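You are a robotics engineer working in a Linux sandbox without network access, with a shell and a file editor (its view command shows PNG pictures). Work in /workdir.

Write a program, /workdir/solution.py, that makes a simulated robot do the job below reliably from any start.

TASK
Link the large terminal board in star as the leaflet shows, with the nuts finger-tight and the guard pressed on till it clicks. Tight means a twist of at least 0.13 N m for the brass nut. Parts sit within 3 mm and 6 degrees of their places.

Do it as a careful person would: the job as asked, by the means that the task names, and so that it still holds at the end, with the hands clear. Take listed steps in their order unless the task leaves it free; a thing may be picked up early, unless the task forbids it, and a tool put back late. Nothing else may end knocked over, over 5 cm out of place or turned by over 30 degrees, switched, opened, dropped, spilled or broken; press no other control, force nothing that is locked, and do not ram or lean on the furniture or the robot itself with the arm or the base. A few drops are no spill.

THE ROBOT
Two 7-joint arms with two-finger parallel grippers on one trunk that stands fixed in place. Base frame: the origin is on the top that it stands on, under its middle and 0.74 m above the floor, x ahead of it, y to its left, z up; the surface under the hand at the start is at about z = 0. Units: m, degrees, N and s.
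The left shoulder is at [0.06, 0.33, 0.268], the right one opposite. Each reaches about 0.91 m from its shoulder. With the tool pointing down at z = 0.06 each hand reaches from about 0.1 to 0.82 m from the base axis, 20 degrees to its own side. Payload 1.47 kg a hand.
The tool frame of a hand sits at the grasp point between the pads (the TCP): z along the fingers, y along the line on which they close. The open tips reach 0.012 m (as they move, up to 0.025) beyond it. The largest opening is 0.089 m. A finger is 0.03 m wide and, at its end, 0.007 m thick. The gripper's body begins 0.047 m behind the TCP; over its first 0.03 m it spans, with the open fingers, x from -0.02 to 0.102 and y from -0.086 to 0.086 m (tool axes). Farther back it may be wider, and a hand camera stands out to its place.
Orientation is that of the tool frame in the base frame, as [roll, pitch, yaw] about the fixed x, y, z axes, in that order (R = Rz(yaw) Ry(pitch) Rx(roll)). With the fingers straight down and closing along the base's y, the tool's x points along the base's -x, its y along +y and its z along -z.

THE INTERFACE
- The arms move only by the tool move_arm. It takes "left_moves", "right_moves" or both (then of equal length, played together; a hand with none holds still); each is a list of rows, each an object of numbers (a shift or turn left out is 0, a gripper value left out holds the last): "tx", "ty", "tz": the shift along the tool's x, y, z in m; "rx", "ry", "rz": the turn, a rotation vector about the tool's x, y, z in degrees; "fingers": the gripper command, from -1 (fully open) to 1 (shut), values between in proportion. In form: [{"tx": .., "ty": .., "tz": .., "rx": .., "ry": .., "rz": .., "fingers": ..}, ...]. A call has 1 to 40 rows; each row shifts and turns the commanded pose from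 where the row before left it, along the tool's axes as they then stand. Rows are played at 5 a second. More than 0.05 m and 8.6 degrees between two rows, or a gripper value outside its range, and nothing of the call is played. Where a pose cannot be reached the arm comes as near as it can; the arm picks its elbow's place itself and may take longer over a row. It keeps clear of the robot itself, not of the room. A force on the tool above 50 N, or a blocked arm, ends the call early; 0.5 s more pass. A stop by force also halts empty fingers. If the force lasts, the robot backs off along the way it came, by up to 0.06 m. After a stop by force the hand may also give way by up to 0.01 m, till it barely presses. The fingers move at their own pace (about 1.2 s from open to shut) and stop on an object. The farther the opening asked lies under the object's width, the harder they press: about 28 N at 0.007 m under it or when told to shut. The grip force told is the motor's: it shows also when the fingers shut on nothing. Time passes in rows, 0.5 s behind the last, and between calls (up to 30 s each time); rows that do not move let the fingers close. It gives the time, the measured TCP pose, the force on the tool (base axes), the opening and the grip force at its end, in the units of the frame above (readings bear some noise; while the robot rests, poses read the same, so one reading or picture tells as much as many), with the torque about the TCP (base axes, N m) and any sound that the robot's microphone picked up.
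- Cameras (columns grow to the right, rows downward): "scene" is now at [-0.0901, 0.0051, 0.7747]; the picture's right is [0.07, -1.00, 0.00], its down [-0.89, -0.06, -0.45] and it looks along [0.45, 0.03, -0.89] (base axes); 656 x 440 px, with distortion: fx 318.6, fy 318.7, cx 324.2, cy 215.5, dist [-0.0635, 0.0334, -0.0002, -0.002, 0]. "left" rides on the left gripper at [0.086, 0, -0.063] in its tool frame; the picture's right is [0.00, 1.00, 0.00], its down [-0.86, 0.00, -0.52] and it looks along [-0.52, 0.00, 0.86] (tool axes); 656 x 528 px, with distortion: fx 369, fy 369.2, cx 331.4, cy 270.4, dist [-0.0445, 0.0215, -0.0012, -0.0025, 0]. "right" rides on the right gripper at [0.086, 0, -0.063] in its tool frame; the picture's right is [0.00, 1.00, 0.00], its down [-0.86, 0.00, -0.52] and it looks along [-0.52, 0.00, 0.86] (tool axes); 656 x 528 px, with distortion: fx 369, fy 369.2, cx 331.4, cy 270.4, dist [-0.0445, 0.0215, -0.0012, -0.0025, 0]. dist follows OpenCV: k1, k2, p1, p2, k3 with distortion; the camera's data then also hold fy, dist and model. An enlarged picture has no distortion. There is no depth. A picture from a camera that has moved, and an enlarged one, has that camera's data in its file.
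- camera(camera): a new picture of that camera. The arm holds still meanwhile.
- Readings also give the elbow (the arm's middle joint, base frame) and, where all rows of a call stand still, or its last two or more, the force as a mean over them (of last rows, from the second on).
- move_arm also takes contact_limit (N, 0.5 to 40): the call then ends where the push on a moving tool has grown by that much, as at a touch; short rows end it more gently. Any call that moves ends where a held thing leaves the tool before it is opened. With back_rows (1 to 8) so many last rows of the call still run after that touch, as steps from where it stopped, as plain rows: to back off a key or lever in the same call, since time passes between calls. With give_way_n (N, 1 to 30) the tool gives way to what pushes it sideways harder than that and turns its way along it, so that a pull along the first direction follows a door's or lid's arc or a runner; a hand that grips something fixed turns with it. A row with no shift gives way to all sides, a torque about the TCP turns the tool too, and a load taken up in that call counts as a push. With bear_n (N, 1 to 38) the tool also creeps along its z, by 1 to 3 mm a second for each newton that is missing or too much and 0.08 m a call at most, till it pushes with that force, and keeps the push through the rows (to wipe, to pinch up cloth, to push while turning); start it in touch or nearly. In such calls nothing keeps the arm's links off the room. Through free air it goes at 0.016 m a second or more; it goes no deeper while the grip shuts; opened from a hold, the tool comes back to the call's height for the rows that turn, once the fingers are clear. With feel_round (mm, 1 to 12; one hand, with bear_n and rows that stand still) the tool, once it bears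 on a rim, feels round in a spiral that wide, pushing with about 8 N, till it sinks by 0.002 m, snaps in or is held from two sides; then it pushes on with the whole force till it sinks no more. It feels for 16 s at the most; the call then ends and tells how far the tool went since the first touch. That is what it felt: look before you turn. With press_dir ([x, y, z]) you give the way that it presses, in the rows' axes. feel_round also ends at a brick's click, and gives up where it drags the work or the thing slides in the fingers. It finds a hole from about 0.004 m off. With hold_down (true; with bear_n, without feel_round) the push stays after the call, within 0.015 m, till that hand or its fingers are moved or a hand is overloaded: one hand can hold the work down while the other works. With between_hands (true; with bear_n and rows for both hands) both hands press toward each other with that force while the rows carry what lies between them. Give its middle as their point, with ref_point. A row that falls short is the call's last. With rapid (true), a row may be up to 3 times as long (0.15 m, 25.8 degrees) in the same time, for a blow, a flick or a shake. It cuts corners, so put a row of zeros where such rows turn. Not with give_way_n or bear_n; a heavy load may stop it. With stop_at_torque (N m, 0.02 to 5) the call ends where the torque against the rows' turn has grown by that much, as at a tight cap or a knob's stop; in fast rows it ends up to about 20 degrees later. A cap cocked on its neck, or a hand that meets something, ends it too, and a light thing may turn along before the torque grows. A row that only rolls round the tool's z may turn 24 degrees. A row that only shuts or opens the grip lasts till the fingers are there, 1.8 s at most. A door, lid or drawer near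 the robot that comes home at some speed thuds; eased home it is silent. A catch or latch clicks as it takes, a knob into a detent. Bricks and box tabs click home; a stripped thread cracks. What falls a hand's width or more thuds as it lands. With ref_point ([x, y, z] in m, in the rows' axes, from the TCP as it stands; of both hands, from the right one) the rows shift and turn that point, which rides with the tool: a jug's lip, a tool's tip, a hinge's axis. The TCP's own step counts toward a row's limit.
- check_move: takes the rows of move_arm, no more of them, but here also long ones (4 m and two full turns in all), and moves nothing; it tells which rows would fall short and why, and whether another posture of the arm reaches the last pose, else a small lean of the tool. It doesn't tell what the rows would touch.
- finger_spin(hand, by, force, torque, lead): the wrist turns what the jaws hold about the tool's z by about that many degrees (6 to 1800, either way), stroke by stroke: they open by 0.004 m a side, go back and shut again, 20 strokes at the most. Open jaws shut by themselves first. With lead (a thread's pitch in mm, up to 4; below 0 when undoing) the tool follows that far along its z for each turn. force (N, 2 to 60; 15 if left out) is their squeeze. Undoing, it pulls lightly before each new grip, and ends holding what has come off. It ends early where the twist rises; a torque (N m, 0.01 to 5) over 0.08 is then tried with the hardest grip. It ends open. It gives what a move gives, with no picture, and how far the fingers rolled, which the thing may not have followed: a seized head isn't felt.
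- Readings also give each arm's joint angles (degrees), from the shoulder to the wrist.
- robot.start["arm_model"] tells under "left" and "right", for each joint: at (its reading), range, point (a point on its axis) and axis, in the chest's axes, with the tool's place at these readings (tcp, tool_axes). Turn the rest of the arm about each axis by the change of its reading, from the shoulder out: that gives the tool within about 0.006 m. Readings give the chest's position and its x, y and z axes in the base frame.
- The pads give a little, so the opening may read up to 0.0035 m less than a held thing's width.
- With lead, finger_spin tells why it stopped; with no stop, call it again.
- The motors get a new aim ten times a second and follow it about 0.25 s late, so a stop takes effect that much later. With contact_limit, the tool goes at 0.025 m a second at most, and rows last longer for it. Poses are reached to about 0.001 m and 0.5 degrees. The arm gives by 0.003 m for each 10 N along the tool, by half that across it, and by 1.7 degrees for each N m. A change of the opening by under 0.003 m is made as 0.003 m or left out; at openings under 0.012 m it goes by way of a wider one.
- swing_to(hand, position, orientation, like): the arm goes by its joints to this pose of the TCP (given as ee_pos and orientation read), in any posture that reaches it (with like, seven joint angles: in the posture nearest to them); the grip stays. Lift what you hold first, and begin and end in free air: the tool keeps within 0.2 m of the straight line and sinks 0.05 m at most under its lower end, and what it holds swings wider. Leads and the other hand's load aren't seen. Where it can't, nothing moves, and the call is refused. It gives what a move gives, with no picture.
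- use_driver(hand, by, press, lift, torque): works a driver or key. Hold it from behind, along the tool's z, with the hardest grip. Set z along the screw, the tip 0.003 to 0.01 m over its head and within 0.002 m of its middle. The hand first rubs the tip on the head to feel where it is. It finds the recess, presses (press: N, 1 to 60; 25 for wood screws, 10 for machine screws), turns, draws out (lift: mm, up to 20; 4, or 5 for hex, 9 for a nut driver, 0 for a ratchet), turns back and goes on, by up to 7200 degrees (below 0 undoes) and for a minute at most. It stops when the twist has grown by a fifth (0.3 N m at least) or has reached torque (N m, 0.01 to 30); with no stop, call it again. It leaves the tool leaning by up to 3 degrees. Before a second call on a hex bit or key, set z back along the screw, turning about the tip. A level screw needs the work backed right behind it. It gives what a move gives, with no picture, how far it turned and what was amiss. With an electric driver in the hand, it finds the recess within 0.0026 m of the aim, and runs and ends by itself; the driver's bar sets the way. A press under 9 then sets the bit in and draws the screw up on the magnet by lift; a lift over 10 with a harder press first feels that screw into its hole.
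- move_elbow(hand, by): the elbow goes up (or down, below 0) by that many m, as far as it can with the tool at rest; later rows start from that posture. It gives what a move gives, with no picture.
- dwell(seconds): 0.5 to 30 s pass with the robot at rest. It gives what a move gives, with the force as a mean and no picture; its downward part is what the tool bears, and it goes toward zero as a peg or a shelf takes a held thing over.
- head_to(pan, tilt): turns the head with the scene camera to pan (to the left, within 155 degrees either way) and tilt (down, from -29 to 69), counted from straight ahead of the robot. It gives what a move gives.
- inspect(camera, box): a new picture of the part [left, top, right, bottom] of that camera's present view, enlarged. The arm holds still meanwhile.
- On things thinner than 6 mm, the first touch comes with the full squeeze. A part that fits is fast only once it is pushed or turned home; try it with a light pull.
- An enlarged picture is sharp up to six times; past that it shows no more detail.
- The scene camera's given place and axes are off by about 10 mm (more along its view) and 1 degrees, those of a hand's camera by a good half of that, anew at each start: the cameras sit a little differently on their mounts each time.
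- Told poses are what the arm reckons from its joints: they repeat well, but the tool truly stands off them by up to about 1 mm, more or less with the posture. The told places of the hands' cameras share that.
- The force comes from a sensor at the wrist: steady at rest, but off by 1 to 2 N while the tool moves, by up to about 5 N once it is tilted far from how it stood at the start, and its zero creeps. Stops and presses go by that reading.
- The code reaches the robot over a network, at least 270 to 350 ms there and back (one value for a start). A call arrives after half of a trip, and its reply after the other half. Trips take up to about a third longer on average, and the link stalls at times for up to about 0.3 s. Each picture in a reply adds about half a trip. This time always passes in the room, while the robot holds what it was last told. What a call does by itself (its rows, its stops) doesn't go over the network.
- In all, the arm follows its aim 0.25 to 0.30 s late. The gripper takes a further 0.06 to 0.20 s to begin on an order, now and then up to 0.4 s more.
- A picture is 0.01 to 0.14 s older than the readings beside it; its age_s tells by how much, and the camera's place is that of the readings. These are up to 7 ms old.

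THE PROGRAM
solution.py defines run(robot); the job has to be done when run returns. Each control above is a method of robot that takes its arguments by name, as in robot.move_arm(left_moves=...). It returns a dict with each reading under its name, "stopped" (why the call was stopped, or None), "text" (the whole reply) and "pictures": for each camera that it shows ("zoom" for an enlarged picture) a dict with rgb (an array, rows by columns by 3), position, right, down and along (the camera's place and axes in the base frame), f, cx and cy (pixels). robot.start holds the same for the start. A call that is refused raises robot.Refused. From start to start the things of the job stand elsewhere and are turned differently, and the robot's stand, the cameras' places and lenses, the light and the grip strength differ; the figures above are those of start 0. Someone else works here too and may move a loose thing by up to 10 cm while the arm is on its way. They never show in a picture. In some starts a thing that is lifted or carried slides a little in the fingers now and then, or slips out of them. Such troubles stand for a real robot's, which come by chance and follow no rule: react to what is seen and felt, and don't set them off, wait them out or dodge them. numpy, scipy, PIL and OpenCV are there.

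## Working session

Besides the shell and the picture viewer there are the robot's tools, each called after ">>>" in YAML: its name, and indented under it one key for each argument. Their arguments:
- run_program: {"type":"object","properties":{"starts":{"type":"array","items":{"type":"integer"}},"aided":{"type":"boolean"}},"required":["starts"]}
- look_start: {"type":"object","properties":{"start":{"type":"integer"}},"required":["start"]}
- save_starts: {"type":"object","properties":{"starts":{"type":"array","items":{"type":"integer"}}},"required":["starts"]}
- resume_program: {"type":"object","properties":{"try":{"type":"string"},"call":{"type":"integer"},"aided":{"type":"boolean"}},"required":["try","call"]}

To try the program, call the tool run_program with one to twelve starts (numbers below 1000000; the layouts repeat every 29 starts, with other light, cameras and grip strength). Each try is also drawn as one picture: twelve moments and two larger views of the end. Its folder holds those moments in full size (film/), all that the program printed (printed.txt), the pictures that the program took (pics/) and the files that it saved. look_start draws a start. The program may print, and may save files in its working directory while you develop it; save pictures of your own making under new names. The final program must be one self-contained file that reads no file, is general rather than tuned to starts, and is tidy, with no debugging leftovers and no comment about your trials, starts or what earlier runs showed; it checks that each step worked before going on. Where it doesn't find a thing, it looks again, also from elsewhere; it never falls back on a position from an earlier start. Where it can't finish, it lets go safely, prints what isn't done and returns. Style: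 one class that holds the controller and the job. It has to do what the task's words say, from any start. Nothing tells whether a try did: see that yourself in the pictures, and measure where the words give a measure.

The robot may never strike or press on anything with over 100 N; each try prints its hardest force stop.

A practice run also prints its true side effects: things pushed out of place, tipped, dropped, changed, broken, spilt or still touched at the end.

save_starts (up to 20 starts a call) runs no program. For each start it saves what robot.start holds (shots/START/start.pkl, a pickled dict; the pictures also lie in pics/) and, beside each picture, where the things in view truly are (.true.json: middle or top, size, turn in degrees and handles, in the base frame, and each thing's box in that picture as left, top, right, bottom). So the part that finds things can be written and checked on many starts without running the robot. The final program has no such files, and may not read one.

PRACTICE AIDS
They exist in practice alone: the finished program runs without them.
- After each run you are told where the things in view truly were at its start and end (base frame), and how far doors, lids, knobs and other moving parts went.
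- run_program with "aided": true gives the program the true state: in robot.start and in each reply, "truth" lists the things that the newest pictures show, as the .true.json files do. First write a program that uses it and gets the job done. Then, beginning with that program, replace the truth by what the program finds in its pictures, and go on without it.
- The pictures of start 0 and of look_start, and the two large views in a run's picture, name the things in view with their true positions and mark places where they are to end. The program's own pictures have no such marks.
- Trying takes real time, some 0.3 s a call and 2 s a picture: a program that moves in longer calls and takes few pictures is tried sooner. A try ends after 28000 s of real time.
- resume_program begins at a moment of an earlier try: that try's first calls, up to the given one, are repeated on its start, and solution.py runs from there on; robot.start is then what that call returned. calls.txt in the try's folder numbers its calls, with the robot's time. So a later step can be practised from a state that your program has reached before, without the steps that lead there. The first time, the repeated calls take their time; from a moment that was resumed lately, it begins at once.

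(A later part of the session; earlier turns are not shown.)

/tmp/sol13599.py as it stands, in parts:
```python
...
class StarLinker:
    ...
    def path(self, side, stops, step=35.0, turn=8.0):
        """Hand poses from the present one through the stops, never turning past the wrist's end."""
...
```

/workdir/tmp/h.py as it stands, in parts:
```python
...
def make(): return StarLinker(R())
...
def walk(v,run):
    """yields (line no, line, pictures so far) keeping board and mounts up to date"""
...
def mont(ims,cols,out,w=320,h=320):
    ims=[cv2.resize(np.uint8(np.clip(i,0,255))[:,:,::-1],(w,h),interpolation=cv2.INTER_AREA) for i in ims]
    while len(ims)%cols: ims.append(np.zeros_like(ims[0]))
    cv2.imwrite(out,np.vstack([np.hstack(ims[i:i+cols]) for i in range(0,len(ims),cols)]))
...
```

>>> run_program:
  starts: [274,275,276,277,278,279,280,281]
  aided: true

```text
start 274: the program ran to its end; ended at 2959 s after 1236 calls; force stops 0; side effects: none; picture: runs/034_start274/film.png
truly, at the start (base frame, m): star link middle [0.19, 0.26, 0.018], turned 0.0 degrees; phase barrier middle [0.145, -0.152, 0.03], turned -90.0 degrees; phase barrier middle [0.145, -0.208, 0.03], turned -90.0 degrees; brass nut middle [0.24, 0.184, 0.005], turned 65.0 degrees; brass nut middle [0.149, 0.184, 0.005], turned 62.0 degrees; finger guard middle [0.362, -0.178, 0.016], turned 0.0 degrees; leaflet middle [0.443, 0.096, 0.133], turned -99.0 degrees
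truly, at the end (base frame, m): star link middle [0.233, 0.05, 0.046], turned -91.0 degrees; phase barrier middle [0.185, 0.027, 0.06], turned 91.0 degrees; phase barrier middle [0.185, 0.072, 0.06], turned -90.0 degrees; brass nut middle [0.232, 0.005, 0.052], turned 162.0 degrees; brass nut middle [0.252, 0.135, 0.025], turned 172.0 degrees; brass nut middle [0.232, 0.05, 0.052], turned -136.0 degrees; finger guard middle [0.232, 0.05, 0.052], turned 90.0 degrees
FAILED nut dev: search cut short
The board is linked in star.
t 2959.2 calls 1236 astray []

start 275: the program ran to its end; ended at 3080 s after 1397 calls; force stops 0; side effects: none; picture: runs/034_start275/film.png
truly, at the start (base frame, m): star link middle [0.34, 0.26, 0.018], turned 0.0 degrees; phase barrier middle [0.295, -0.152, 0.03], turned -90.0 degrees; phase barrier middle [0.295, -0.208, 0.03], turned -90.0 degrees; brass nut middle [0.495, 0.41, 0.005], turned 31.0 degrees; brass nut middle [0.464, 0.187, 0.005], turned -36.0 degrees; brass nut middle [0.334, 0.399, 0.005], turned 9.0 degrees; finger guard middle [0.53, 0.005, 0.016], turned 19.0 degrees; leaflet middle [0.722, 0.017, 0.133], turned -92.0 degrees
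truly, at the end (base frame, m): star link middle [0.383, 0.05, 0.046], turned -90.0 degrees; phase barrier middle [0.364, 0.032, 0.056], turned 2.0 degrees; phase barrier middle [0.335, 0.072, 0.06], turned -90.0 degrees; brass nut middle [0.382, 0.005, 0.052], turned 42.0 degrees; brass nut middle [0.411, 0.131, 0.025], turned 2.0 degrees; brass nut middle [0.382, 0.05, 0.052], turned -73.0 degrees; finger guard middle [0.382, 0.05, 0.052], turned 91.0 degrees
FAILED nut dev: search cut short
FAILED barrier dev: search cut short
The board is linked in star.
t 3079.7 calls 1397 astray []

start 276: the program ran to its end; ended at 1822 s after 695 calls; force stops 0; side effects: none; picture: runs/034_start276/film.png
truly, at the start (base frame, m): star link middle [0.34, 0.11, 0.018], turned 0.0 degrees; phase barrier middle [0.295, -0.302, 0.03], turned -90.0 degrees; phase barrier middle [0.295, -0.358, 0.03], turned -90.0 degrees; brass nut middle [0.301, 0.194, 0.005], turned 39.0 degrees; brass nut middle [0.467, 0.058, 0.005], turned 46.0 degrees; brass nut middle [0.38, 0.198, 0.005], turned 130.0 degrees; finger guard middle [0.519, -0.425, 0.016], turned -178.0 degrees; leaflet middle [0.647, -0.131, 0.133], turned -94.0 degrees
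truly, at the end (base frame, m): star link middle [0.382, -0.1, 0.046], turned -90.0 degrees; phase barrier middle [0.335, -0.078, 0.06], turned -91.0 degrees; phase barrier middle [0.335, -0.122, 0.06], turned 90.0 degrees; brass nut middle [0.382, -0.145, 0.052], turned -157.0 degrees; brass nut middle [0.383, -0.055, 0.052], turned 161.0 degrees; brass nut middle [0.383, -0.1, 0.052], turned -18.0 degrees; finger guard middle [0.382, -0.1, 0.052], turned -90.0 degrees
The board is linked in star.
t 1821.8 calls 695 astray []

start 277: the program ran to its end; ended at 3332 s after 1617 calls; force stops 0; side effects: none; picture: runs/034_start277/film.png
truly, at the start (base frame, m): star link middle [0.34, 0.06, 0.018], turned 0.0 degrees; phase barrier middle [0.295, -0.352, 0.03], turned -90.0 degrees; phase barrier middle [0.295, -0.408, 0.03], turned -90.0 degrees; brass nut middle [0.302, 0.114, 0.005], turned -166.0 degrees; brass nut middle [0.188, 0.09, 0.005], turned -164.0 degrees; brass nut middle [0.483, -0.117, 0.005], turned 30.0 degrees; finger guard middle [0.452, -0.361, 0.016], turned -167.0 degrees
truly, at the end (base frame, m): star link middle [0.382, -0.149, 0.046], turned -90.0 degrees; phase barrier middle [0.335, -0.128, 0.06], turned 90.0 degrees; phase barrier middle [0.335, -0.172, 0.06], turned -90.0 degrees; brass nut middle [0.383, -0.195, 0.052], turned 102.0 degrees; brass nut middle [0.215, 0.036, 0.005], turned -30.0 degrees; brass nut middle [0.382, -0.105, 0.052], turned -35.0 degrees; finger guard middle [0.382, -0.15, 0.052], turned -90.0 degrees
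FAILED nut dev: search cut short
The board is linked in star.
t 3332.2 calls 1616 astray []

start 278: the program ran to its end; ended at 3019 s after 1274 calls; force stops 0; side effects: none; picture: runs/034_start278/film.png
truly, at the start (base frame, m): star link middle [0.34, 0.26, 0.018], turned 0.0 degrees; phase barrier middle [0.295, -0.152, 0.03], turned -90.0 degrees; phase barrier middle [0.295, -0.208, 0.03], turned -90.0 degrees; brass nut middle [0.183, 0.055, 0.005], turned -43.0 degrees; brass nut middle [0.252, 0.249, 0.005], turned -70.0 degrees; brass nut middle [0.388, 0.323, 0.005], turned 96.0 degrees; finger guard middle [0.41, -0.152, 0.016], turned 45.0 degrees; leaflet middle [0.595, -0.061, 0.133], turned -90.0 degrees
truly, at the end (base frame, m): star link middle [0.34, 0.26, 0.018], turned 0.0 degrees; phase barrier middle [0.335, 0.072, 0.06], turned 90.0 degrees; phase barrier middle [0.335, 0.028, 0.06], turned 90.0 degrees; brass nut middle [0.422, 0.1, 0.025], turned 74.0 degrees; brass nut middle [0.382, 0.05, 0.052], turned -60.0 degrees; brass nut middle [0.382, 0.005, 0.052], turned 180.0 degrees; finger guard middle [0.382, 0.05, 0.052], turned -90.0 degrees
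FAILED link no link is to be seen
FAILED nut dev: search cut short
The board is linked in star.
t 3019.1 calls 1274 astray []

start 279: the program ran to its end; ended at 2691 s after 1282 calls; force stops 0; side effects: none; picture: runs/034_start279/film.png
truly, at the start (base frame, m): star link middle [0.34, 0.11, 0.018], turned 0.0 degrees; phase barrier middle [0.295, -0.302, 0.03], turned -90.0 degrees; phase barrier middle [0.295, -0.358, 0.03], turned -90.0 degrees; brass nut middle [0.427, 0.217, 0.005], turned -45.0 degrees; brass nut middle [0.208, -0.022, 0.005], turned 152.0 degrees; brass nut middle [0.486, 0.036, 0.005], turned -94.0 degrees; finger guard middle [0.472, -0.396, 0.016], turned -99.0 degrees; leaflet middle [0.665, -0.047, 0.133], turned -97.0 degrees
truly, at the end (base frame, m): phase barrier middle [0.335, -0.122, 0.06], turned 90.0 degrees; phase barrier middle [0.335, -0.078, 0.06], turned -90.0 degrees; finger guard middle [0.382, -0.1, 0.053], turned 90.0 degrees
FAILED nut no nut is to be seen
All parts are in their places, but the guard was not heard to click.
t 2690.4 calls 1282 astray []

start 280: the program ran to its end; ended at 3026 s after 1359 calls; force stops 0; side effects: none; picture: runs/034_start280/film.png
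truly, at the start (base frame, m): star link middle [0.34, 0.21, 0.018], turned 0.0 degrees; phase barrier middle [0.295, -0.202, 0.03], turned -90.0 degrees; phase barrier middle [0.295, -0.258, 0.03], turned -90.0 degrees; brass nut middle [0.437, 0.18, 0.005], turned 36.0 degrees; brass nut middle [0.45, 0.279, 0.005], turned -75.0 degrees; brass nut middle [0.228, 0.036, 0.005], turned -96.0 degrees; finger guard middle [0.104, -0.053, 0.016], turned 64.0 degrees; leaflet middle [0.679, -0.094, 0.133], turned -83.0 degrees
truly, at the end (base frame, m): phase barrier middle [0.403, -0.482, 0.024], turned 65.0 degrees; phase barrier middle [0.335, 0.023, 0.06], turned -90.0 degrees; brass nut middle [0.34, 0.083, 0.021], turned -9.0 degrees; finger guard middle [0.382, 0.0, 0.052], turned 90.0 degrees
FAILED nut no nut is to be seen
FAILED nut no nut is to be seen
FAILED barrier no barrier is to be seen
The board is linked in star.
t 3025.3 calls 1359 astray []

start 281: the program ran to its end; ended at 1851 s after 768 calls; force stops 0; side effects: tb barrier1 is still touched; picture: runs/034_start281/film.png
truly, at the start (base frame, m): star link middle [0.24, 0.16, 0.018], turned 0.0 degrees; phase barrier middle [0.195, -0.252, 0.03], turned -90.0 degrees; phase barrier middle [0.195, -0.308, 0.03], turned -90.0 degrees; brass nut middle [0.354, 0.139, 0.005], turned -48.0 degrees; brass nut middle [0.281, 0.212, 0.005], turned 165.0 degrees; brass nut middle [0.209, 0.114, 0.005], turned -42.0 degrees; finger guard middle [0.344, -0.334, 0.016], turned 157.0 degrees; leaflet middle [0.528, -0.006, 0.133], turned -86.0 degrees
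truly, at the end (base frame, m): star link middle [0.283, -0.05, 0.046], turned -90.0 degrees; phase barrier middle [0.235, -0.028, 0.06], turned -90.0 degrees; phase barrier middle [0.136, -0.289, 0.024], turned -151.0 degrees; brass nut middle [0.282, -0.05, 0.052], turned 109.0 degrees; brass nut middle [0.282, -0.095, 0.052], turned -77.0 degrees; brass nut middle [0.282, -0.005, 0.052], turned -18.0 degrees; finger guard middle [0.282, -0.05, 0.052], turned -90.0 degrees
FAILED barrier no barrier is to be seen
The board is linked in star.
t 1850.9 calls 768 astray []
```

```bash
cd /workdir; grep -v "^  #" runs/034_start278/log.txt | cut -c1-200 | head -70
```

```text
< find_furniture = None board [352.  44.   0.   0.   0.   0.] mount  (2.2s)
< calibrate = None board [359.3  50.2  -0.   -0.1   0.    0. ] mount [-6.5  0.9  1.2  0.   0.1 -0.1] (0.7s)
< calibrate = None board [359.5  51.2  -0.   -0.1   0.    0. ] mount [ 1.7  3.3 -7.1 -0.2 -0.2 -0.2] (0.7s)
> fit link [22.5  0.  45.5 90.   0.   0. ]
> pick link [22.5  0.  50.5 90.   0.   0. ]
< fix_scene = None mount [  0.5  -4.3 -22.8   0.6  -0.5   0.1] leaflet [575.5 -55.2 132.1  -3.   29.    0. ] (2.1s)
< match guard = [0.80, [ 409.6 -150.7   15.5   44.5    0.     0. ]] err [-0.4  1.3 -0.5] yaw -0.5 tilt 0 (0.2s)
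< match barrier = [0.92, [ 294.  -207.3   30.    -0.3    0.     0. ]] err [-1.   0.7  0. ] yaw -0.3 tilt 0 (0.2s)
< match barrier = [0.92, [ 294.2 -151.1   30.    -0.4    0.     0. ]] err [-0.8  0.9  0. ] yaw -0.4 tilt 0 (0.2s)
< match nut = [0.88, [387.7 323.7   5.   35.2   0.    0. ]] err [-0.3  0.7  0. ] yaw -0.8 tilt 0 (0.1s)
< match nut = [0.86, [252.4 251.1   5.   50.5   0.    0. ]] err [0.4 2.1 0. ] yaw 0.5 tilt 0 (0.1s)
< match nut = [0.07, [295.  262.1   5.    6.8   0.    0. ]] err [43.  13.1  0. ] yaw 16.8 tilt 0 (0.2s)
< match nut = [0.03, [343.3 261.5   5.   -0.2   0.    0. ]] err [-44.7 -61.5   0. ] yaw 23.8 tilt 0 (0.1s)
< match nut = [0.07, [356.1 244.9   5.   -0.5   0.    0. ]] err [-31.9 -78.1   0. ] yaw 23.5 tilt 0 (0.1s)
< match nut = [0.76, [182.4  56.2   5.   18.2   0.    0. ]] err [-0.6  1.2  0. ] yaw 1.2 tilt 0 (0.1s)
< match link = [0.19, [294.5 263.9   1.5  13.5   0.    0. ]] err [-45.5   3.9 -16.5] yaw 13.5 tilt 0 (0.5s)
< match link = [0.29, [293.5 261.2   1.5  10.2   0.    0. ]] err [-46.5   1.2 -16.5] yaw 10.2 tilt 0 (0.5s)
< match link = [0.13, [299.6 243.4  17.5   4.1   0.    0. ]] err [-40.4 -16.6  -0.5] yaw 4.1 tilt 0 (0.5s)
< match link = [0.10, [298.4 246.2  17.5   5.4   0.    0. ]] err [-41.6 -13.8  -0.5] yaw 5.4 tilt 0 (0.5s)
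< match link = [0.28, [294.4 262.4   1.5  11.    0.    0. ]] err [-45.6   2.4 -16.5] yaw 11.0 tilt 0 (0.6s)
< match link = [0.15, [303.  244.2  17.5   3.6   0.    0. ]] err [-37.  -15.8  -0.5] yaw 3.6 tilt 0 (0.5s)
> study link [359.5  51.2  -0. ]
< study = None  q [0.34] (12.2s)
< fix_scene = None mount [  1.1  -3.9 -22.9   0.6  -0.5   0.1] leaflet [575.5 -55.2 132.1  -3.   29.    0. ] (2.3s)
< match guard = [0.80, [ 409.5 -150.7   15.5   44.4    0.     0. ]] err [-0.5  1.3 -0.5] yaw -0.6 tilt 0 (0.2s)
< match barrier = [0.94, [ 293.8 -207.2   30.    -0.3    0.     0. ]] err [-1.2  0.8  0. ] yaw -0.3 tilt 0 (0.2s)
< match barrier = [0.92, [ 294.1 -151.1   30.    -0.3    0.     0. ]] err [-0.9  0.9  0. ] yaw -0.3 tilt 0 (0.2s)
< match nut = [0.88, [387.7 323.8   5.   35.3   0.    0. ]] err [-0.3  0.8  0. ] yaw -0.7 tilt 0 (0.1s)
< match nut = [0.87, [252.3 251.2   5.   50.4   0.    0. ]] err [0.3 2.2 0. ] yaw 0.4 tilt 0 (0.2s)
< match nut = [0.07, [295.  262.2   5.    5.    0.    0. ]] err [43.  13.2  0. ] yaw 15.0 tilt 0 (0.2s)
< match nut = [0.03, [344.1 261.2   5.   14.8   0.    0. ]] err [-43.9 -61.8   0. ] yaw -21.2 tilt 0 (0.2s)
< match nut = [0.09, [364.1 245.1   5.    3.4   0.    0. ]] err [-23.9 -77.9   0. ] yaw 27.4 tilt 0 (0.2s)
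< match nut = [0.75, [182.3  56.2   5.   17.7   0.    0. ]] err [-0.7  1.2  0. ] yaw 0.7 tilt 0 (0.2s)
> study link [359.7 111.2  -0. ]
< study = None  q [0.42] (12.5s)
> study link [359.4  -8.8  -0. ]
< study = None  q [0.4] (11.4s)
> study link [309.5 257.2  17.5]
< study = None  q [] (11.6s)
< FAILED link no link is to be seen
> fit nut [22.5 45.  52.   0.   0.   0. ]
> pick nut [22.5 45.  61.   0.   0.   0. ]
< plan_grasp nut =  right cost 5 gap 29 grip 0 [ 182.3   56.2   27.  -162.3    0.     0. ] (3.5s)
< match nut = [0.92, [182.2  54.4   5.   17.    0.    0. ]] err [-0.8 -0.6  0. ] yaw 0.0 tilt 0 (0.2s)
< settle nut = [0.92, [182.2  54.4   5.   17.    0.    0. ]] err [-0.8 -0.6  0. ] yaw 0.0 tilt 0 (0.1s)
< plan_grasp nut =  right cost 2 gap 29 grip 0 [ 182.2   54.4   27.  -163.     0.     0. ] (3.6s)
< take nut = True  (0.0s)
< pick = None  (7.5s)
> carry [22.5 45.  61.   0.   0.   0. ]
DROPPED nut 7
< carry = None  (0.1s)
> pick nut [22.5 45.  61.   0.   0.   0. ]
> study nut [382.6  97.2 112.2]
< study = None  q [0.4] (12.0s)
< fix_scene = None mount [  1.3  -3.9 -22.9   0.6  -0.6   0.2] leaflet [575.5 -55.2 132.1  -3.   29.    0. ] (2.2s)
< match guard = [0.81, [ 409.4 -150.7   15.5   44.5    0.     0. ]] err [-0.6  1.3 -0.5] yaw -0.5 tilt 0 (0.2s)
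< match barrier = [0.94, [ 293.8 -207.2   30.    -0.3    0.     0. ]] err [-1.2  0.8  0. ] yaw -0.3 tilt 0 (0.2s)
< match barrier = [0.92, [ 294.1 -151.1   30.    -0.3    0.     0. ]] err [-0.9  0.9  0. ] yaw -0.3 tilt 0 (0.2s)
> study nut [303.5 267.2   5. ]
< study = None  q [0.35] (11.3s)
> study nut [349.5 267.2   5. ]
< study = None  q [0.33] (11.3s)
> study nut [359.4  -8.8  -0. ]
< study = [421.1  99.3  25.7  73.6 -63.1 -89.6] err [-0.9 -0.7  0.7] yaw -0.4 tilt 90 q [0.6, 0.71] (12.7s)
< plan_grasp nut =  left cost 394 gap 24.6 grip 2 [426.1  96.6  47.7 163.1  15.   -3.2] (5.2s)
< take nut = False  (0.0s)
> study nut [421.1  99.3  25.7]
< study = [ 421.1   99.6   25.3 -106.9  -63.4  -89.9] err [-0.9 -0.4  0.3] yaw -0.9 tilt 90 q [0.55, 0.71] (12.5s)
< plan_grasp nut =  none (5.0s)
< drags 0
```

```bash
cd /workdir; for s in 280 281; do echo == $s; grep -n -v "^  #" runs/034_start$s/log.txt | awk '/> fit barrier/{f=1} f' | grep -v "fix_board\|> pick\|< pick\|> carry\|> insert\|> press" | sed 's/  */ /g' | cut -c1-170 | tail -n 62 | head -n 50; done
```

```text
== 280
1003:< study = [ 461.6 -414.9 2.5 168.3 0.6 -90.1] err [1.6 1.1 0.5] yaw -10.7 tilt 90 q [0.9, 0.91] (10.7s)
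1004:< plan_grasp barrier = right cost 90 gap 52 grip 1 [ 457.6 -434.2 27.4 -101.7 52. 0. ] (0.1s)
1012:< take barrier = True (0.0s)
1014:> lay_down
1015:< laying_route [ 402.4 -402.8 43.4 167.4 -38.3 0. ] [ 377.5 -397.2 24. 78. 0. -0. ] (8.7s)
1021:< lay_down = None [] (8.7s)
1023:> study barrier [ 377.5 -397.4 23.6]
1044:< study = [ 378.3 -396.4 24. -102.8 -0.1 0.1] err [1.3 1.6 0. ] yaw 0.2 tilt 0 q [0.82, 0.92] (11.1s)
1045:< plan_grasp barrier = right cost 5 gap 16 grip 0 [ 378.3 -396.4 57. 77.2 0. 0. ] (0.4s)
1052:< take barrier = True (0.0s)
1057:DROPPED barrier 5
1058:< carry = None (0.1s)
1060:> study barrier [ 364.8 -281.4 163.4]
1081:< study = [ 337.1 -164.5 20.6 -152.6 -89.6 -100.8] err [1.1 1.5 0.6] yaw -78.6 tilt 90 q [0.66, 0.92] (11.5s)
1082:< plan_grasp barrier = right cost 64 gap 16 grip 0 [ 342.8 -183.4 55.8 -73.4 52. -0. ] (0.9s)
1089:< take barrier = True (0.0s)
1091:> lay_down
1092:< laying_route [ 434.6 -496.8 42.7 155.6 -38. 0. ] [ 402.8 -482.4 24. 156. 0. 0. ] (15.2s)
1098:< lay_down = None [] (15.3s)
1100:> study barrier [ 403. -481.8 24.3]
1134:< study = None q [] (4.3s)
1139:< fix_scene = None mount [-3.6 1.6 -4.5 -0.6 0.4 0.7] leaflet [659.3 -88.9 132.1 3. 29. 0. ] (2.4s)
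1141:< match guard = [0.71, [104.9 -53.8 15.5 64.2 0. 0. ]] err [ 0.9 -0.8 -0.5] yaw 0.2 tilt 0 (0.2s)
1142:> study barrier [360.7 60.6 -0.5]
1165:< study = None q [0.55, 0.51] (11.2s)
1166:> study barrier [361.4 -59.4 -0.5]
1187:< study = None q [0.46, 0.49] (11.5s)
1198:> study barrier [791. 478.6 30. ]
1204:< study = None q [] (6.2s)
1215:< FAILED barrier no barrier is to be seen
1216:> fit guard [22.5 0. 51.5 90. 0. 0. ]
1218:< plan_grasp guard = right cost 99 gap 43 grip 0 [ 128.4 -5.4 42.6 -115.8 -28. 0. ] (0.7s)
1221:< match guard = [0.64, [104. -52.9 15.5 64.1 0. 0. ]] err [-0. 0.1 -0.5] yaw 0.1 tilt 0 (0.3s)
1222:< settle guard = [0.64, [104. -52.9 15.5 64.1 0. 0. ]] err [-0. 0.1 -0.5] yaw 0.1 tilt 0 (0.2s)
1223:< plan_grasp guard = right cost 93 gap 43 grip 0 [ 127.5 -4.5 42.6 -115.9 -28. 0. ] (0.6s)
1229:< take guard = True (0.0s)
1234:DROPPED guard 12
1235:< carry = None (0.1s)
1237:> study guard [383.1 53.9 199.6]
1262:< study = [ 430.4 148.8 16. -178.5 0.4 -179.4] err [-0.6 0.8 0. ] yaw 0.5 tilt 180 q [0.67, 0.81] (14.0s)
1263:< plan_grasp guard = left cost 77 gap 43 grip 1 [430.4 148.8 48.5 1.5 0. 0. ] (0.4s)
1270:< take guard = True (0.0s)
1272:> lay_down
1273:< laying_route [ 402.4 402.8 39.9 -168.4 0. -56. ] [ 397.3 429.4 21.7 11.9 0.2 -123.4] (2.0s)
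1279:< lay_down = None [] (2.0s)
1281:> study guard [397.3 428.9 21.6]
1302:< study = [ 400. 411.4 15.7 -168.5 0.2 90.3] err [-0. 0.4 0.7] yaw 0.5 tilt 90 q [0.91, 0.82] (14.8s)
1303:< plan_grasp guard = left cost 75 gap 43 grip 2 [ 400. 411.4 48.2 -168.5 0. 0. ] (0.1s)
1310:< take guard = True (0.0s)
1312:> lay_down
== 281
427:> fit barrier [-25. 22.5 60. 0. 0. 0. ]
434:< plan_grasp barrier = right cost 24 gap 16 grip 0 [ 202.1 -252.7 66. -180. -15. 0. ] (1.3s)
438:< match barrier = [0.90, [ 194.9 -252.1 30. 0.2 0. 0. ]] err [-0.1 -0.1 0. ] yaw 0.2 tilt 0 (0.2s)
439:< settle barrier = [0.90, [ 194.9 -252.1 30. 0.2 0. 0. ]] err [-0.1 -0.1 0. ] yaw 0.2 tilt 0 (0.1s)
440:< plan_grasp barrier = right cost 23 gap 16 grip 0 [ 201.3 -252.1 66. -179.8 -15. 0. ] (1.4s)
446:< take barrier = True (0.0s)
451:DROPPED barrier 5
452:< carry = None (0.1s)
454:> study barrier [230. -91.2 149.2]
475:< study = [ 196.3 -153.5 34.1 1. 0.1 -0.2] err [ 0.3 -0.5 0.1] yaw 0.0 tilt 0 q [0.75, 0.92] (11.2s)
476:< plan_grasp barrier = right cost 16 gap 16 grip 0 [ 196.3 -153.5 67.1 -179. 0. 0. ] (3.3s)
483:< take barrier = True (0.0s)
488:< carry = [-25. 22.5 60. 180. 0. 0. ] (0.1s)
493:< check_hold = None moved [ 0. 0. 0. 0. 0. -0.] err [-0.1 -0. 0.1] yaw 0.4 tilt 0 (0.7s)
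496:< insert = True (0.8s)
503:< press_home = True (0.0s)
509:< seen_at barrier = [ 0.2 -0.4 0.3 0.2 0.2 0.1] q 0.41 (0.3s)
510:< fit = None [('barrier', [0.235, -0.028, 0.06], -90.0, 0), ('barrier', [0.195, -0.308, 0.03], -90.0, 0)] (18.9s)
511:> fit barrier [-25. -22.5 60. 0. 0. 0. ]
513:< plan_grasp barrier = right cost 30 gap 16 grip 0 [ 202.3 -308.9 66. -179.8 -15. 0. ] (0.8s)
517:< match barrier = [0.84, [ 194.8 -308.2 30. 0.2 0. 0. ]] err [-0.2 -0.2 0. ] yaw 0.2 tilt 0 (0.2s)
518:< settle barrier = [0.84, [ 194.8 -308.2 30. 0.2 0. 0. ]] err [-0.2 -0.2 -0. ] yaw 0.2 tilt 0 (0.1s)
519:< plan_grasp barrier = right cost 29 gap 16 grip 0 [ 209.3 -308.2 66. -179.8 -15. 0. ] (0.8s)
525:< take barrier = True (0.0s)
530:DROPPED barrier 1
531:< carry = None (0.1s)
533:> study barrier [ 209.2 -308. 174.9]
604:< study = [ 135. -290.2 23.2 117.8 0.1 167.5] err [-1. -0.2 -0.8] yaw -0.2 tilt 167 q [0.93, 0.93] (14.4s)
609:< plan_grasp barrier = right cost 127 gap 52 grip 3 [ 145.4 -284.7 49.3 -152.2 -28. 0. ] (0.2s)
615:< take barrier = False (0.0s)
616:> study barrier [ 135. -290.2 23.2]
678:< study = None q [] (3.8s)
683:< fix_scene = None mount [ 5.3 3.7 -18.9 -0.1 0. 0.2] leaflet [510.9 -1.6 132.1 3. 29. 0. ] (2.1s)
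685:< match guard = [0.81, [ 344.1 -333.1 15.5 157.3 0. 0. ]] err [ 0.1 0.9 -0.5] yaw 0.3 tilt 0 (0.2s)
686:> study barrier [259.6 10.1 -0.3]
709:< study = None q [0.47, 0.42] (10.2s)
710:> study barrier [ 260.1 -109.9 -0.3]
736:< study = None q [0.47, 0.48] (10.3s)
766:< FAILED barrier no barrier is to be seen
767:> fit guard [22.5 0. 51.5 90. 0. 0. ]
769:< plan_grasp guard = right cost 5 gap 43 grip 0 [ 344.1 -333.1 38.5 157.3 0. 0. ] (0.3s)
772:< match guard = [0.75, [ 344.1 -334.2 15.5 157.5 0. 0. ]] err [ 0.1 -0.2 -0.5] yaw 0.5 tilt 0 (0.2s)
773:< settle guard = [0.75, [ 344.1 -334.2 15.5 157.5 0. 0. ]] err [ 0.1 -0.2 -0.5] yaw 0.5 tilt 0 (0.1s)
774:< plan_grasp guard = right cost 1 gap 43 grip 0 [ 344.1 -334.2 38.5 157.5 0. 0. ] (0.3s)
780:< take guard = True (0.0s)
785:DROPPED guard 3
786:< carry = None (0.1s)
788:> study guard [ 336.3 -296.4 146.5]
809:< study = [ 340. -327.9 14.9 -24.2 -0. -0.2] err [ 0. -0.9 -1.1] yaw -0.2 tilt 0 q [0.92, 0.78] (10.1s)
810:< plan_grasp guard = right cost 5 gap 43 grip 0 [ 340. -327.9 37.9 155.8 0. 0. ] (0.3s)
```

```bash
cd /workdir; sed -n 1092,1135p runs/034_start280/log.txt | sed 's/  */ /g' | cut -c1-210; echo; sed -n 604,678p runs/034_start281/log.txt | sed 's/  */ /g' | cut -c1-200 | grep -v "swing\|camera\|inspect" | head -50; ls runs/034_start278/pics | head -40 | tr '\n' ' '; sed -n 25,62p runs/034_start278/log.txt | grep -n "camera\|inspect" | cut -c1-100
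```

```text
< laying_route [ 434.6 -496.8 42.7 155.6 -38. 0. ] [ 402.8 -482.4 24. 156. 0. 0. ] (15.2s)
 #1072 t2437 move_arm r [26] [ 435.7 -496.2 87.5 156. -37.8 -0.3] F [-0.1 1. 0.1] g3.9 
 #1073 t2439 move_arm r [2] {'contact_limit': 8} [ 434.9 -497.4 58.7 155.9 -38.3 0. ] F [0.2 0.8 0.1] g3.9 
 #1074 t2442 move_arm r [6] {'contact_limit': 3} [ 434.6 -496.2 43.2 155.2 -37.7 0.3] F [-0.1 0.8 1.9] g3.9 ["stopped in row 6 (right hand): the force on the tool changed by as much as was asked; the commanded 
 #1075 t2443 move_arm r [1] [ 434.6 -496.2 43.2 155.2 -37.7 0.3] F [0.1 0.6 0.7] g8.1 
 #1076 t2446 move_arm r [9] [ 475.7 -515.2 78.6 155.2 -37.7 0.3] F [0.2 0.8 0.4] g8.1 
< lay_down = None [] (15.3s)
> pick barrier [-25. -22.5 60. 0. 0. 0. ]
> study barrier [ 403. -481.8 24.3]
 #1077 t2449 move_arm r [3] [ 475.8 -514.9 150.2 155.2 -37.6 0.3] F [-0.1 0.5 -0.1] g8.1 
 #1078 t2454 move_arm r [20] [ 128.1 -602.5 360.5 104. -0.2 -0.1] F [-0.6 0.5 0.1] g8.1 
 #1079 t2458 swing_to r [] [ 159.3 -727.3 360. 104. -0.2 0.1] F [-0.2 -0.1 0.3] g8.1 
 #1080 t2462 swing_to l [] [ 128. 601.7 360.1 -103.8 0.1 0.1] F [-0.4 -0.1 0.2] g88.5 
 #1081 t2467 move_arm l [19] [312.5 210.2 360.3 154.7 -0.1 0.1] F [ 0.1 -0.2 -0.1] g88.5 
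 #1082 check: no left hand would fall short: row 3, 4 (row 3: the arm is stretched; short by 0.177 m and 23.0 degrees; no clear posture reaches the last pose from here
 #1083 check: no left hand would fall short: row 4, 5, 6 (row 4: the arm is stretched; short by 0.023 m and 3.0 degrees; no clear posture reaches the last pose from he
 #1084 check: no left hand would fall short: row 3, 4 (row 3: the arm is stretched; short by 0.236 m and 33.0 degrees; no clear posture reaches the last pose from here
 #1085 check: no left hand would fall short: row 4, 5, 6 (row 4: the arm is stretched; short by 0.092 m and 12.0 degrees; no clear posture reaches the last pose from h
 #1086 check: no left hand would fall short: row 3, 4 (row 3: the arm is stretched; short by 0.226 m and 1.0 degrees; no clear posture reaches the last pose from here)
 #1087 check: no left hand would fall short: row 4, 5, 6 (row 4: the arm is stretched; short by 0.066 m and 0.0 degrees; no clear posture reaches the last pose from he
 #1088 check: no left hand would fall short: row 3, 4 (row 3: the arm is stretched; short by 0.28 m and 1.0 degrees; no clear posture reaches the last pose from here)
 #1089 check: no left hand would fall short: row 4, 5, 6 (row 4: the arm is stretched; short by 0.135 m and 0.0 degrees; no clear posture reaches the last pose from he
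 #1090 check: no left hand would fall short: row 3, 4 (row 3: the arm is stretched; short by 0.225 m and 26.0 degrees; no clear posture reaches the last pose from here
 #1091 check: no left hand would fall short: row 4, 5, 6 (row 4: the arm is stretched; short by 0.067 m and 7.0 degrees; no clear posture reaches the last pose from he
 #1092 check: no left hand would fall short: row 3, 4 (row 3: the arm is stretched; short by 0.281 m and 34.0 degrees; no clear posture reaches the last pose from here
 #1093 check: no left hand would fall short: row 4, 5, 6 (row 4: the arm is stretched; short by 0.138 m and 15.0 degrees; no clear posture reaches the last pose from h
 #1094 check: no left hand would fall short: row 3, 4 (row 3: the arm is stretched; short by 0.178 m and 44.0 degrees; no clear posture reaches the last pose from here
 #1095 check: no left hand would fall short: row 4, 5, 6 (row 4: the arm is stretched; short by 0.022 m and 5.0 degrees; no clear posture reaches the last pose from he
 #1096 check: no left hand would fall short: row 3, 4 (row 3: the arm is stretched; short by 0.237 m and 61.0 degrees; no clear posture reaches the last pose from here
 #1097 check: no left hand would fall short: row 4, 5, 6 (row 4: the arm is stretched; short by 0.098 m and 23.0 degrees; no clear posture reaches the last pose from h
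 #1098 check: no left hand would fall short: row 3, 4 (row 3: the arm is stretched; short by 0.202 m and 36.0 degrees; no clear posture reaches the last pose from here
 #1099 check: no left hand would fall short: row 4, 5, 6 (row 4: the arm is stretched; short by 0.046 m and 8.0 degrees; no clear posture reaches the last pose from he
 #1100 check: no left hand would fall short: row 3, 4 (row 3: the arm is stretched; short by 0.26 m and 48.0 degrees; no clear posture reaches the last pose from here)
 #1101 check: no left hand would fall short: row 4, 5, 6 (row 4: the arm is stretched; short by 0.119 m and 20.0 degrees; no clear posture reaches the last pose from h
 #1102 check: no left hand would fall short: row 3, 4 (row 3: the arm is stretched; short by 0.236 m and 12.0 degrees; no clear posture reaches the last pose from here
 #1103 check: no left hand would fall short: row 4, 5, 6 (row 4: the arm is stretched; short by 0.075 m and 4.0 degrees; no clear posture reaches the last pose from he
 #1104 check: no left hand would fall short: row 3, 4 (row 3: the arm is stretched; short by 0.29 m and 17.0 degrees; no clear posture reaches the last pose from here)
 #1105 check: no left hand would fall short: row 4, 5, 6 (row 4: the arm is stretched; short by 0.145 m and 7.0 degrees; no clear posture reaches the last pose from he
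 #1106 check: no left hand would fall short: row 3, 4 (row 3: the arm is stretched; short by 0.202 m and 13.0 degrees; no clear posture reaches the last pose from here
 #1107 check: no left hand would fall short: row 4, 5, 6 (row 4: the arm is stretched; short by 0.045 m and 3.0 degrees; no clear posture reaches the last pose from he
 #1108 check: no left hand would fall short: row 3, 4 (row 3: the arm is stretched; short by 0.258 m and 18.0 degrees; no clear posture reaches the last pose from here
 #1109 check: no left hand would fall short: row 4, 5, 6 (row 4: the arm is stretched; short by 0.116 m and 7.0 degrees; no clear posture reaches the last pose from he
< study = None q [] (4.3s)
 #1110 t2486 move_arm l [19] [ 127.3 602.3 359.6 -103.9 -0.2 0.1] F [-0.5 -0.7 -0.3] g88.5 

< study = [ 135. -290.2 23.2 117.8 0.1 167.5] err [-1. -0.2 -0.8] yaw -0.2 tilt 167 q [0.93, 0.93] (14.4s)
 #527 t1434 move_arm l [19] [ 127.7 602.2 359.8 -103.7 -0.4 0.1] F [ 0.4 -0.2 -0.7] g89.0 ['stops so far: 1']
 #530 t1447 move_arm r [19] [ 313.7 -211.8 358.8 -154.8 -0.1 0.1] F [ 0.1 -0.1 -0.2] g88.3 ['stops so far: 1']
< plan_grasp barrier = right cost 127 gap 52 grip 3 [ 145.4 -284.7 49.3 -152.2 -28. 0. ] (0.2s)
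 #532 t1451 move_arm r [10] [ 135.7 -267.2 124.6 -152.8 -28. 0.3] F [-0.6 0.3 -0.5] g88.3 ['stops so far: 1']
 #533 t1452 move_arm r [1] [ 145.7 -284.3 124.4 -151.9 -28.2 -0.1] F [-0.4 0.3 -0.3] g52.5 ['stops so far: 1']
 #534 t1454 move_arm r [3] {'contact_limit': 8} [ 145.9 -284.7 106.8 -152.5 -27.8 0.3] F [-0.6 0.1 0.1] g52.5 ["right hand out of reach, approached as far as the arm can: row 2 (row 2: the arm would m
 #535 t1455 move_arm r [15] {'contact_limit': 8} [ 145.9 -284.8 106.9 -152.5 -27.8 0.3] F [-0.4 0.2 0. ] g52.5 ["right hand out of reach, approached as far as the arm can: row 1 (row 1: the arm would 
 #536 t1456 move_arm r [1] [ 145.4 -284.8 124.4 -152.1 -27.8 -0.6] F [-0.4 0.5 -0.7] g52.5 ['stops so far: 1']
< take barrier = False (0.0s)
> study barrier [ 135. -290.2 23.2]
 #537 check: no right hand would fall short: row 2, 3, 4 (row 2: the arm would meet the robot's body; short by 0.015 m and 52.0 degrees; no clear posture reaches the 
 #538 check: no right hand would fall short: row 5, 6 (row 5: the arm would meet the robot's body; short by 0.074 m and 12.0 degrees; no clear posture reaches the las
 #539 check: no right hand would fall short: row 3, 4 (row 3: the arm would meet the robot's body; short by 0.011 m and 38.0 degrees; no clear posture reaches the las
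 #540 check: no right hand would fall short: row 5, 6 (row 5: the arm would meet the robot's body; short by 0.012 m and 2.0 degrees; no clear posture reaches the last
 #541 check: no right hand would fall short: row 2, 3 (row 2: the arm would meet the robot's body; short by 0.006 m and 14.0 degrees; no clear posture reaches the las
 #542 check: no right hand would fall short: row 5, 6 (row 5: the arm would meet the robot's body; short by 0.012 m and 1.0 degrees; no clear posture reaches the last
 #543 check: no right hand would fall short: row 3 (row 3: the arm would meet the robot's body; short by 0.08 m and 0.0 degrees; no clear posture reaches the last pos
 #544 check: no right hand would fall short: row 6 (row 6: the arm would meet the robot's body; short by 0.079 m and 0.0 degrees; no clear posture reaches the last po
 #545 check: no right hand would fall short: row 2, 3 (row 2: the arm would meet the robot's body; short by 0.006 m and 14.0 degrees; no clear posture reaches the las
 #546 check: no right hand would fall short: row 5, 6 (row 5: the arm would meet the robot's body; short by 0.008 m and 1.0 degrees; no clear posture reaches the last
 #547 check: no right hand would fall short: row 3 (row 3: the arm would meet the robot's body; short by 0.07 m and 0.0 degrees; no clear posture reaches the last pos
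 #548 check: no right hand would fall short: row 6 (row 6: the arm would meet the robot's body; short by 0.071 m and 0.0 degrees; no clear posture reaches the last po
 #549 check: no right hand would fall short: row 2, 3, 4 (row 2: the arm would meet the robot's body; short by 0.018 m and 61.0 degrees; no clear posture reaches the 
 #550 check: no right hand would fall short: row 5, 6 (row 5: the arm would meet the robot's body; short by 0.071 m and 12.0 degrees; no clear posture reaches the las
 #551 check: no right hand would fall short: row 4 (row 4: the arm would meet the robot's body; short by 0.19 m and 0.0 degrees; no clear posture reaches the last pos
 #552 check: no right hand would fall short: row 6 (row 6: the arm would meet the robot's body; short by 0.19 m and 0.0 degrees; no clear posture reaches the last pos
 #553 check: no right hand would fall short: row 2, 3, 4 (row 2: the arm would meet the robot's body; short by 0.015 m and 42.0 degrees; no clear posture reaches the 
 #554 check: no right hand would fall short: row 5, 6 (row 5: the arm would meet the robot's body; short by 0.045 m and 6.0 degrees; no clear posture reaches the last
 #555 check: no right hand would fall short: row 4 (row 4: the arm would meet the robot's body; short by 0.178 m and 0.0 degrees; no clear posture reaches the last po
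 #556 check: no right hand would fall short: row 6 (row 6: the arm would meet the robot's body; short by 0.171 m and 0.0 degrees; no clear posture reaches the last po
 #557 check: no right hand would fall short: row 2, 3 (row 2: the arm would meet the robot's body; short by 0.004 m and 7.0 degrees; no clear posture reaches the last
 #558 check: no right hand would fall short: row 5, 6 (row 5: the arm would meet the robot's body; short by 0.021 m and 0.0 degrees; no clear posture reaches the last
 #559 check: no right hand would fall short: row 3 (row 3: the arm would meet the robot's body; short by 0.067 m and 0.0 degrees; no clear posture reaches the last po
 #560 check: no right hand would fall short: row 6 (row 6: the arm would meet the robot's body; short by 0.067 m and 0.0 degrees; no clear posture reaches the last po
 #561 check: no right hand would fall short: row 2, 3, 4 (row 2: the arm would meet the robot's body; short by 0.007 m and 20.0 degrees; no clear posture reaches the 
 #562 check: no right hand would fall short: row 5, 6 (row 5: the arm would meet the robot's body; short by 0.043 m and 6.0 degrees; no clear posture reaches the last
 #563 check: no right hand would fall short: row 4 (row 4: the arm would meet the robot's body; short by 0.183 m and 0.0 degrees; no clear posture reaches the last po
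 #564 check: no right hand would fall short: row 6 (row 6: the arm would meet the robot's body; short by 0.178 m and 0.0 degrees; no clear posture reaches the last po
 #565 t1468 move_arm r [1] [ 145.1 -284.6 150.4 -152.2 -27.7 -0.6] F [-0.2 0.1 -0.3] g52.5 ['stops so far: 1']
 #566 t1475 move_arm r [26] [ 128.9 -600.6 360.9 104.3 0. 0.1] F [ 0.3 0.2 -0.2] g52.5 ['stops so far: 1']
 #569 t1488 move_arm l [19] [313.7 211.5 360.6 154.8 0.1 -0. ] F [ 0.5 -0.2 -0.6] g89.0 ['stops so far: 1']
 #570 check: no left hand would fall short: row 4, 5 (row 4: the arm would meet the other arm; short by 0.081 m and 28.0 degrees; no clear posture reaches the last po
 #571 check: no left hand would fall short: row 5, 6 (row 5: the arm would meet the other arm; short by 0.067 m and 18.0 degrees; no clear posture reaches the last po
 #572 check: no left hand would fall short: row 4, 5 (row 4: the arm would meet the other arm; short by 0.1 m and 37.0 degrees; no clear posture reaches the last pose
 #573 check: no left hand would fall short: row 5, 6 (row 5: the arm would meet the other arm; short by 0.099 m and 28.0 degrees; no clear posture reaches the last po
 #574 check: no left hand would fall short: row 3, 4 (row 3: the arm would meet the other arm; short by 0.14 m and 24.0 degrees; no clear posture reaches the last pos
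 #575 check: no left hand would fall short: row 5, 6 (row 5: the arm would meet the other arm; short by 0.099 m and 14.0 degrees; no clear posture reaches the last po
 #576 check: no left hand would fall short: row 3, 4 (row 3: the arm would meet the other arm; short by 0.139 m and 25.0 degrees; no clear posture reaches the last po
 #577 check: no left hand would fall short: row 5, 6 (row 5: the arm would meet the other arm; short by 0.117 m and 17.0 degrees; no clear posture reaches the last po
000_left.json 000_left.png 000_right.json 000_right.png 000_scene.json 000_scene.png 008_scene.json 008_scene.png 015_left.json 015_left.png 019_left.json 019_left.png 023_left.json 023_left.png 026_left.json 026_left.png 038_right.json 038_right.png 042_right.json 042_right.png 046_right.json 046_right.png 049_right.json 049_right.png 055_scene.json 055_scene.png 056_zoom.json 056_zoom.png 057_zoom.json 057_zoom.png 058_zoom.json 058_zoom.png 059_zoom.json 059_zoom.png 060_zoom.json 060_zoom.png 061_zoom.json 061_zoom.png 063_zoom.json 063_zoom.png 1:  #28 camera {'camera': 'right'}
3:  #31 camera {'camera': 'right'}
5:  #34 camera {'camera': 'right'}
7:  #37 camera {'camera': 'right'}
14:  #41 camera {'camera': 'scene'}
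15:  #42 inspect {'camera': 'scene', 'box': [265, 174, 379, 251]}
17:  #43 inspect {'camera': 'scene', 'box': [335, 156, 459, 239]}
19:  #44 inspect {'camera': 'scene', 'box': [369, 196, 479, 270]}
21:  #45 inspect {'camera': 'scene', 'box': [347, 196, 456, 269]}
23:  #46 inspect {'camera': 'scene', 'box': [169, 159, 279, 233]}
25:  #47 inspect {'camera': 'scene', 'box': [186, 205, 296, 279]}
27:  #48 inspect {'camera': 'scene', 'box': [185, 189, 294, 262]}
29:  #49 inspect {'camera': 'scene', 'box': [188, 174, 297, 247]}
31:  #50 inspect {'camera': 'scene', 'box': [194, 170, 304, 243]}
33:  #51 inspect {'camera': 'scene', 'box': [259, 236, 369, 310]}
38:  #56 camera {'camera': 'left'}
```

```bash
cd /workdir; cat > tmp/l1.py <<'E'
exec(open('/workdir/tmp/h.py').read())
v=make(); ims=[]
for n,l,got in walk(v,'/workdir/runs/034_start278'):
    if l.startswith('> study'): break
g=[x for x in got if x[2]=='camera'][9:]
print([os.path.basename(x[0]) for x in g])
z=[x for x in got if x[2]=='inspect' and x[1]=='left']
mont([cv2.imread(x[0])[:,:,::-1] for x in g[:7]+z[:1]],4,'/workdir/tmp/o.png',480,386)
E
python3 tmp/l1.py
```

```text
['055_scene.png', '073_left.png', '077_left.png', '082_left.png', '086_left.png', '090_left.png', '100_right.png', '103_right.png', '107_right.png', '110_right.png', '115_right.png']
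```

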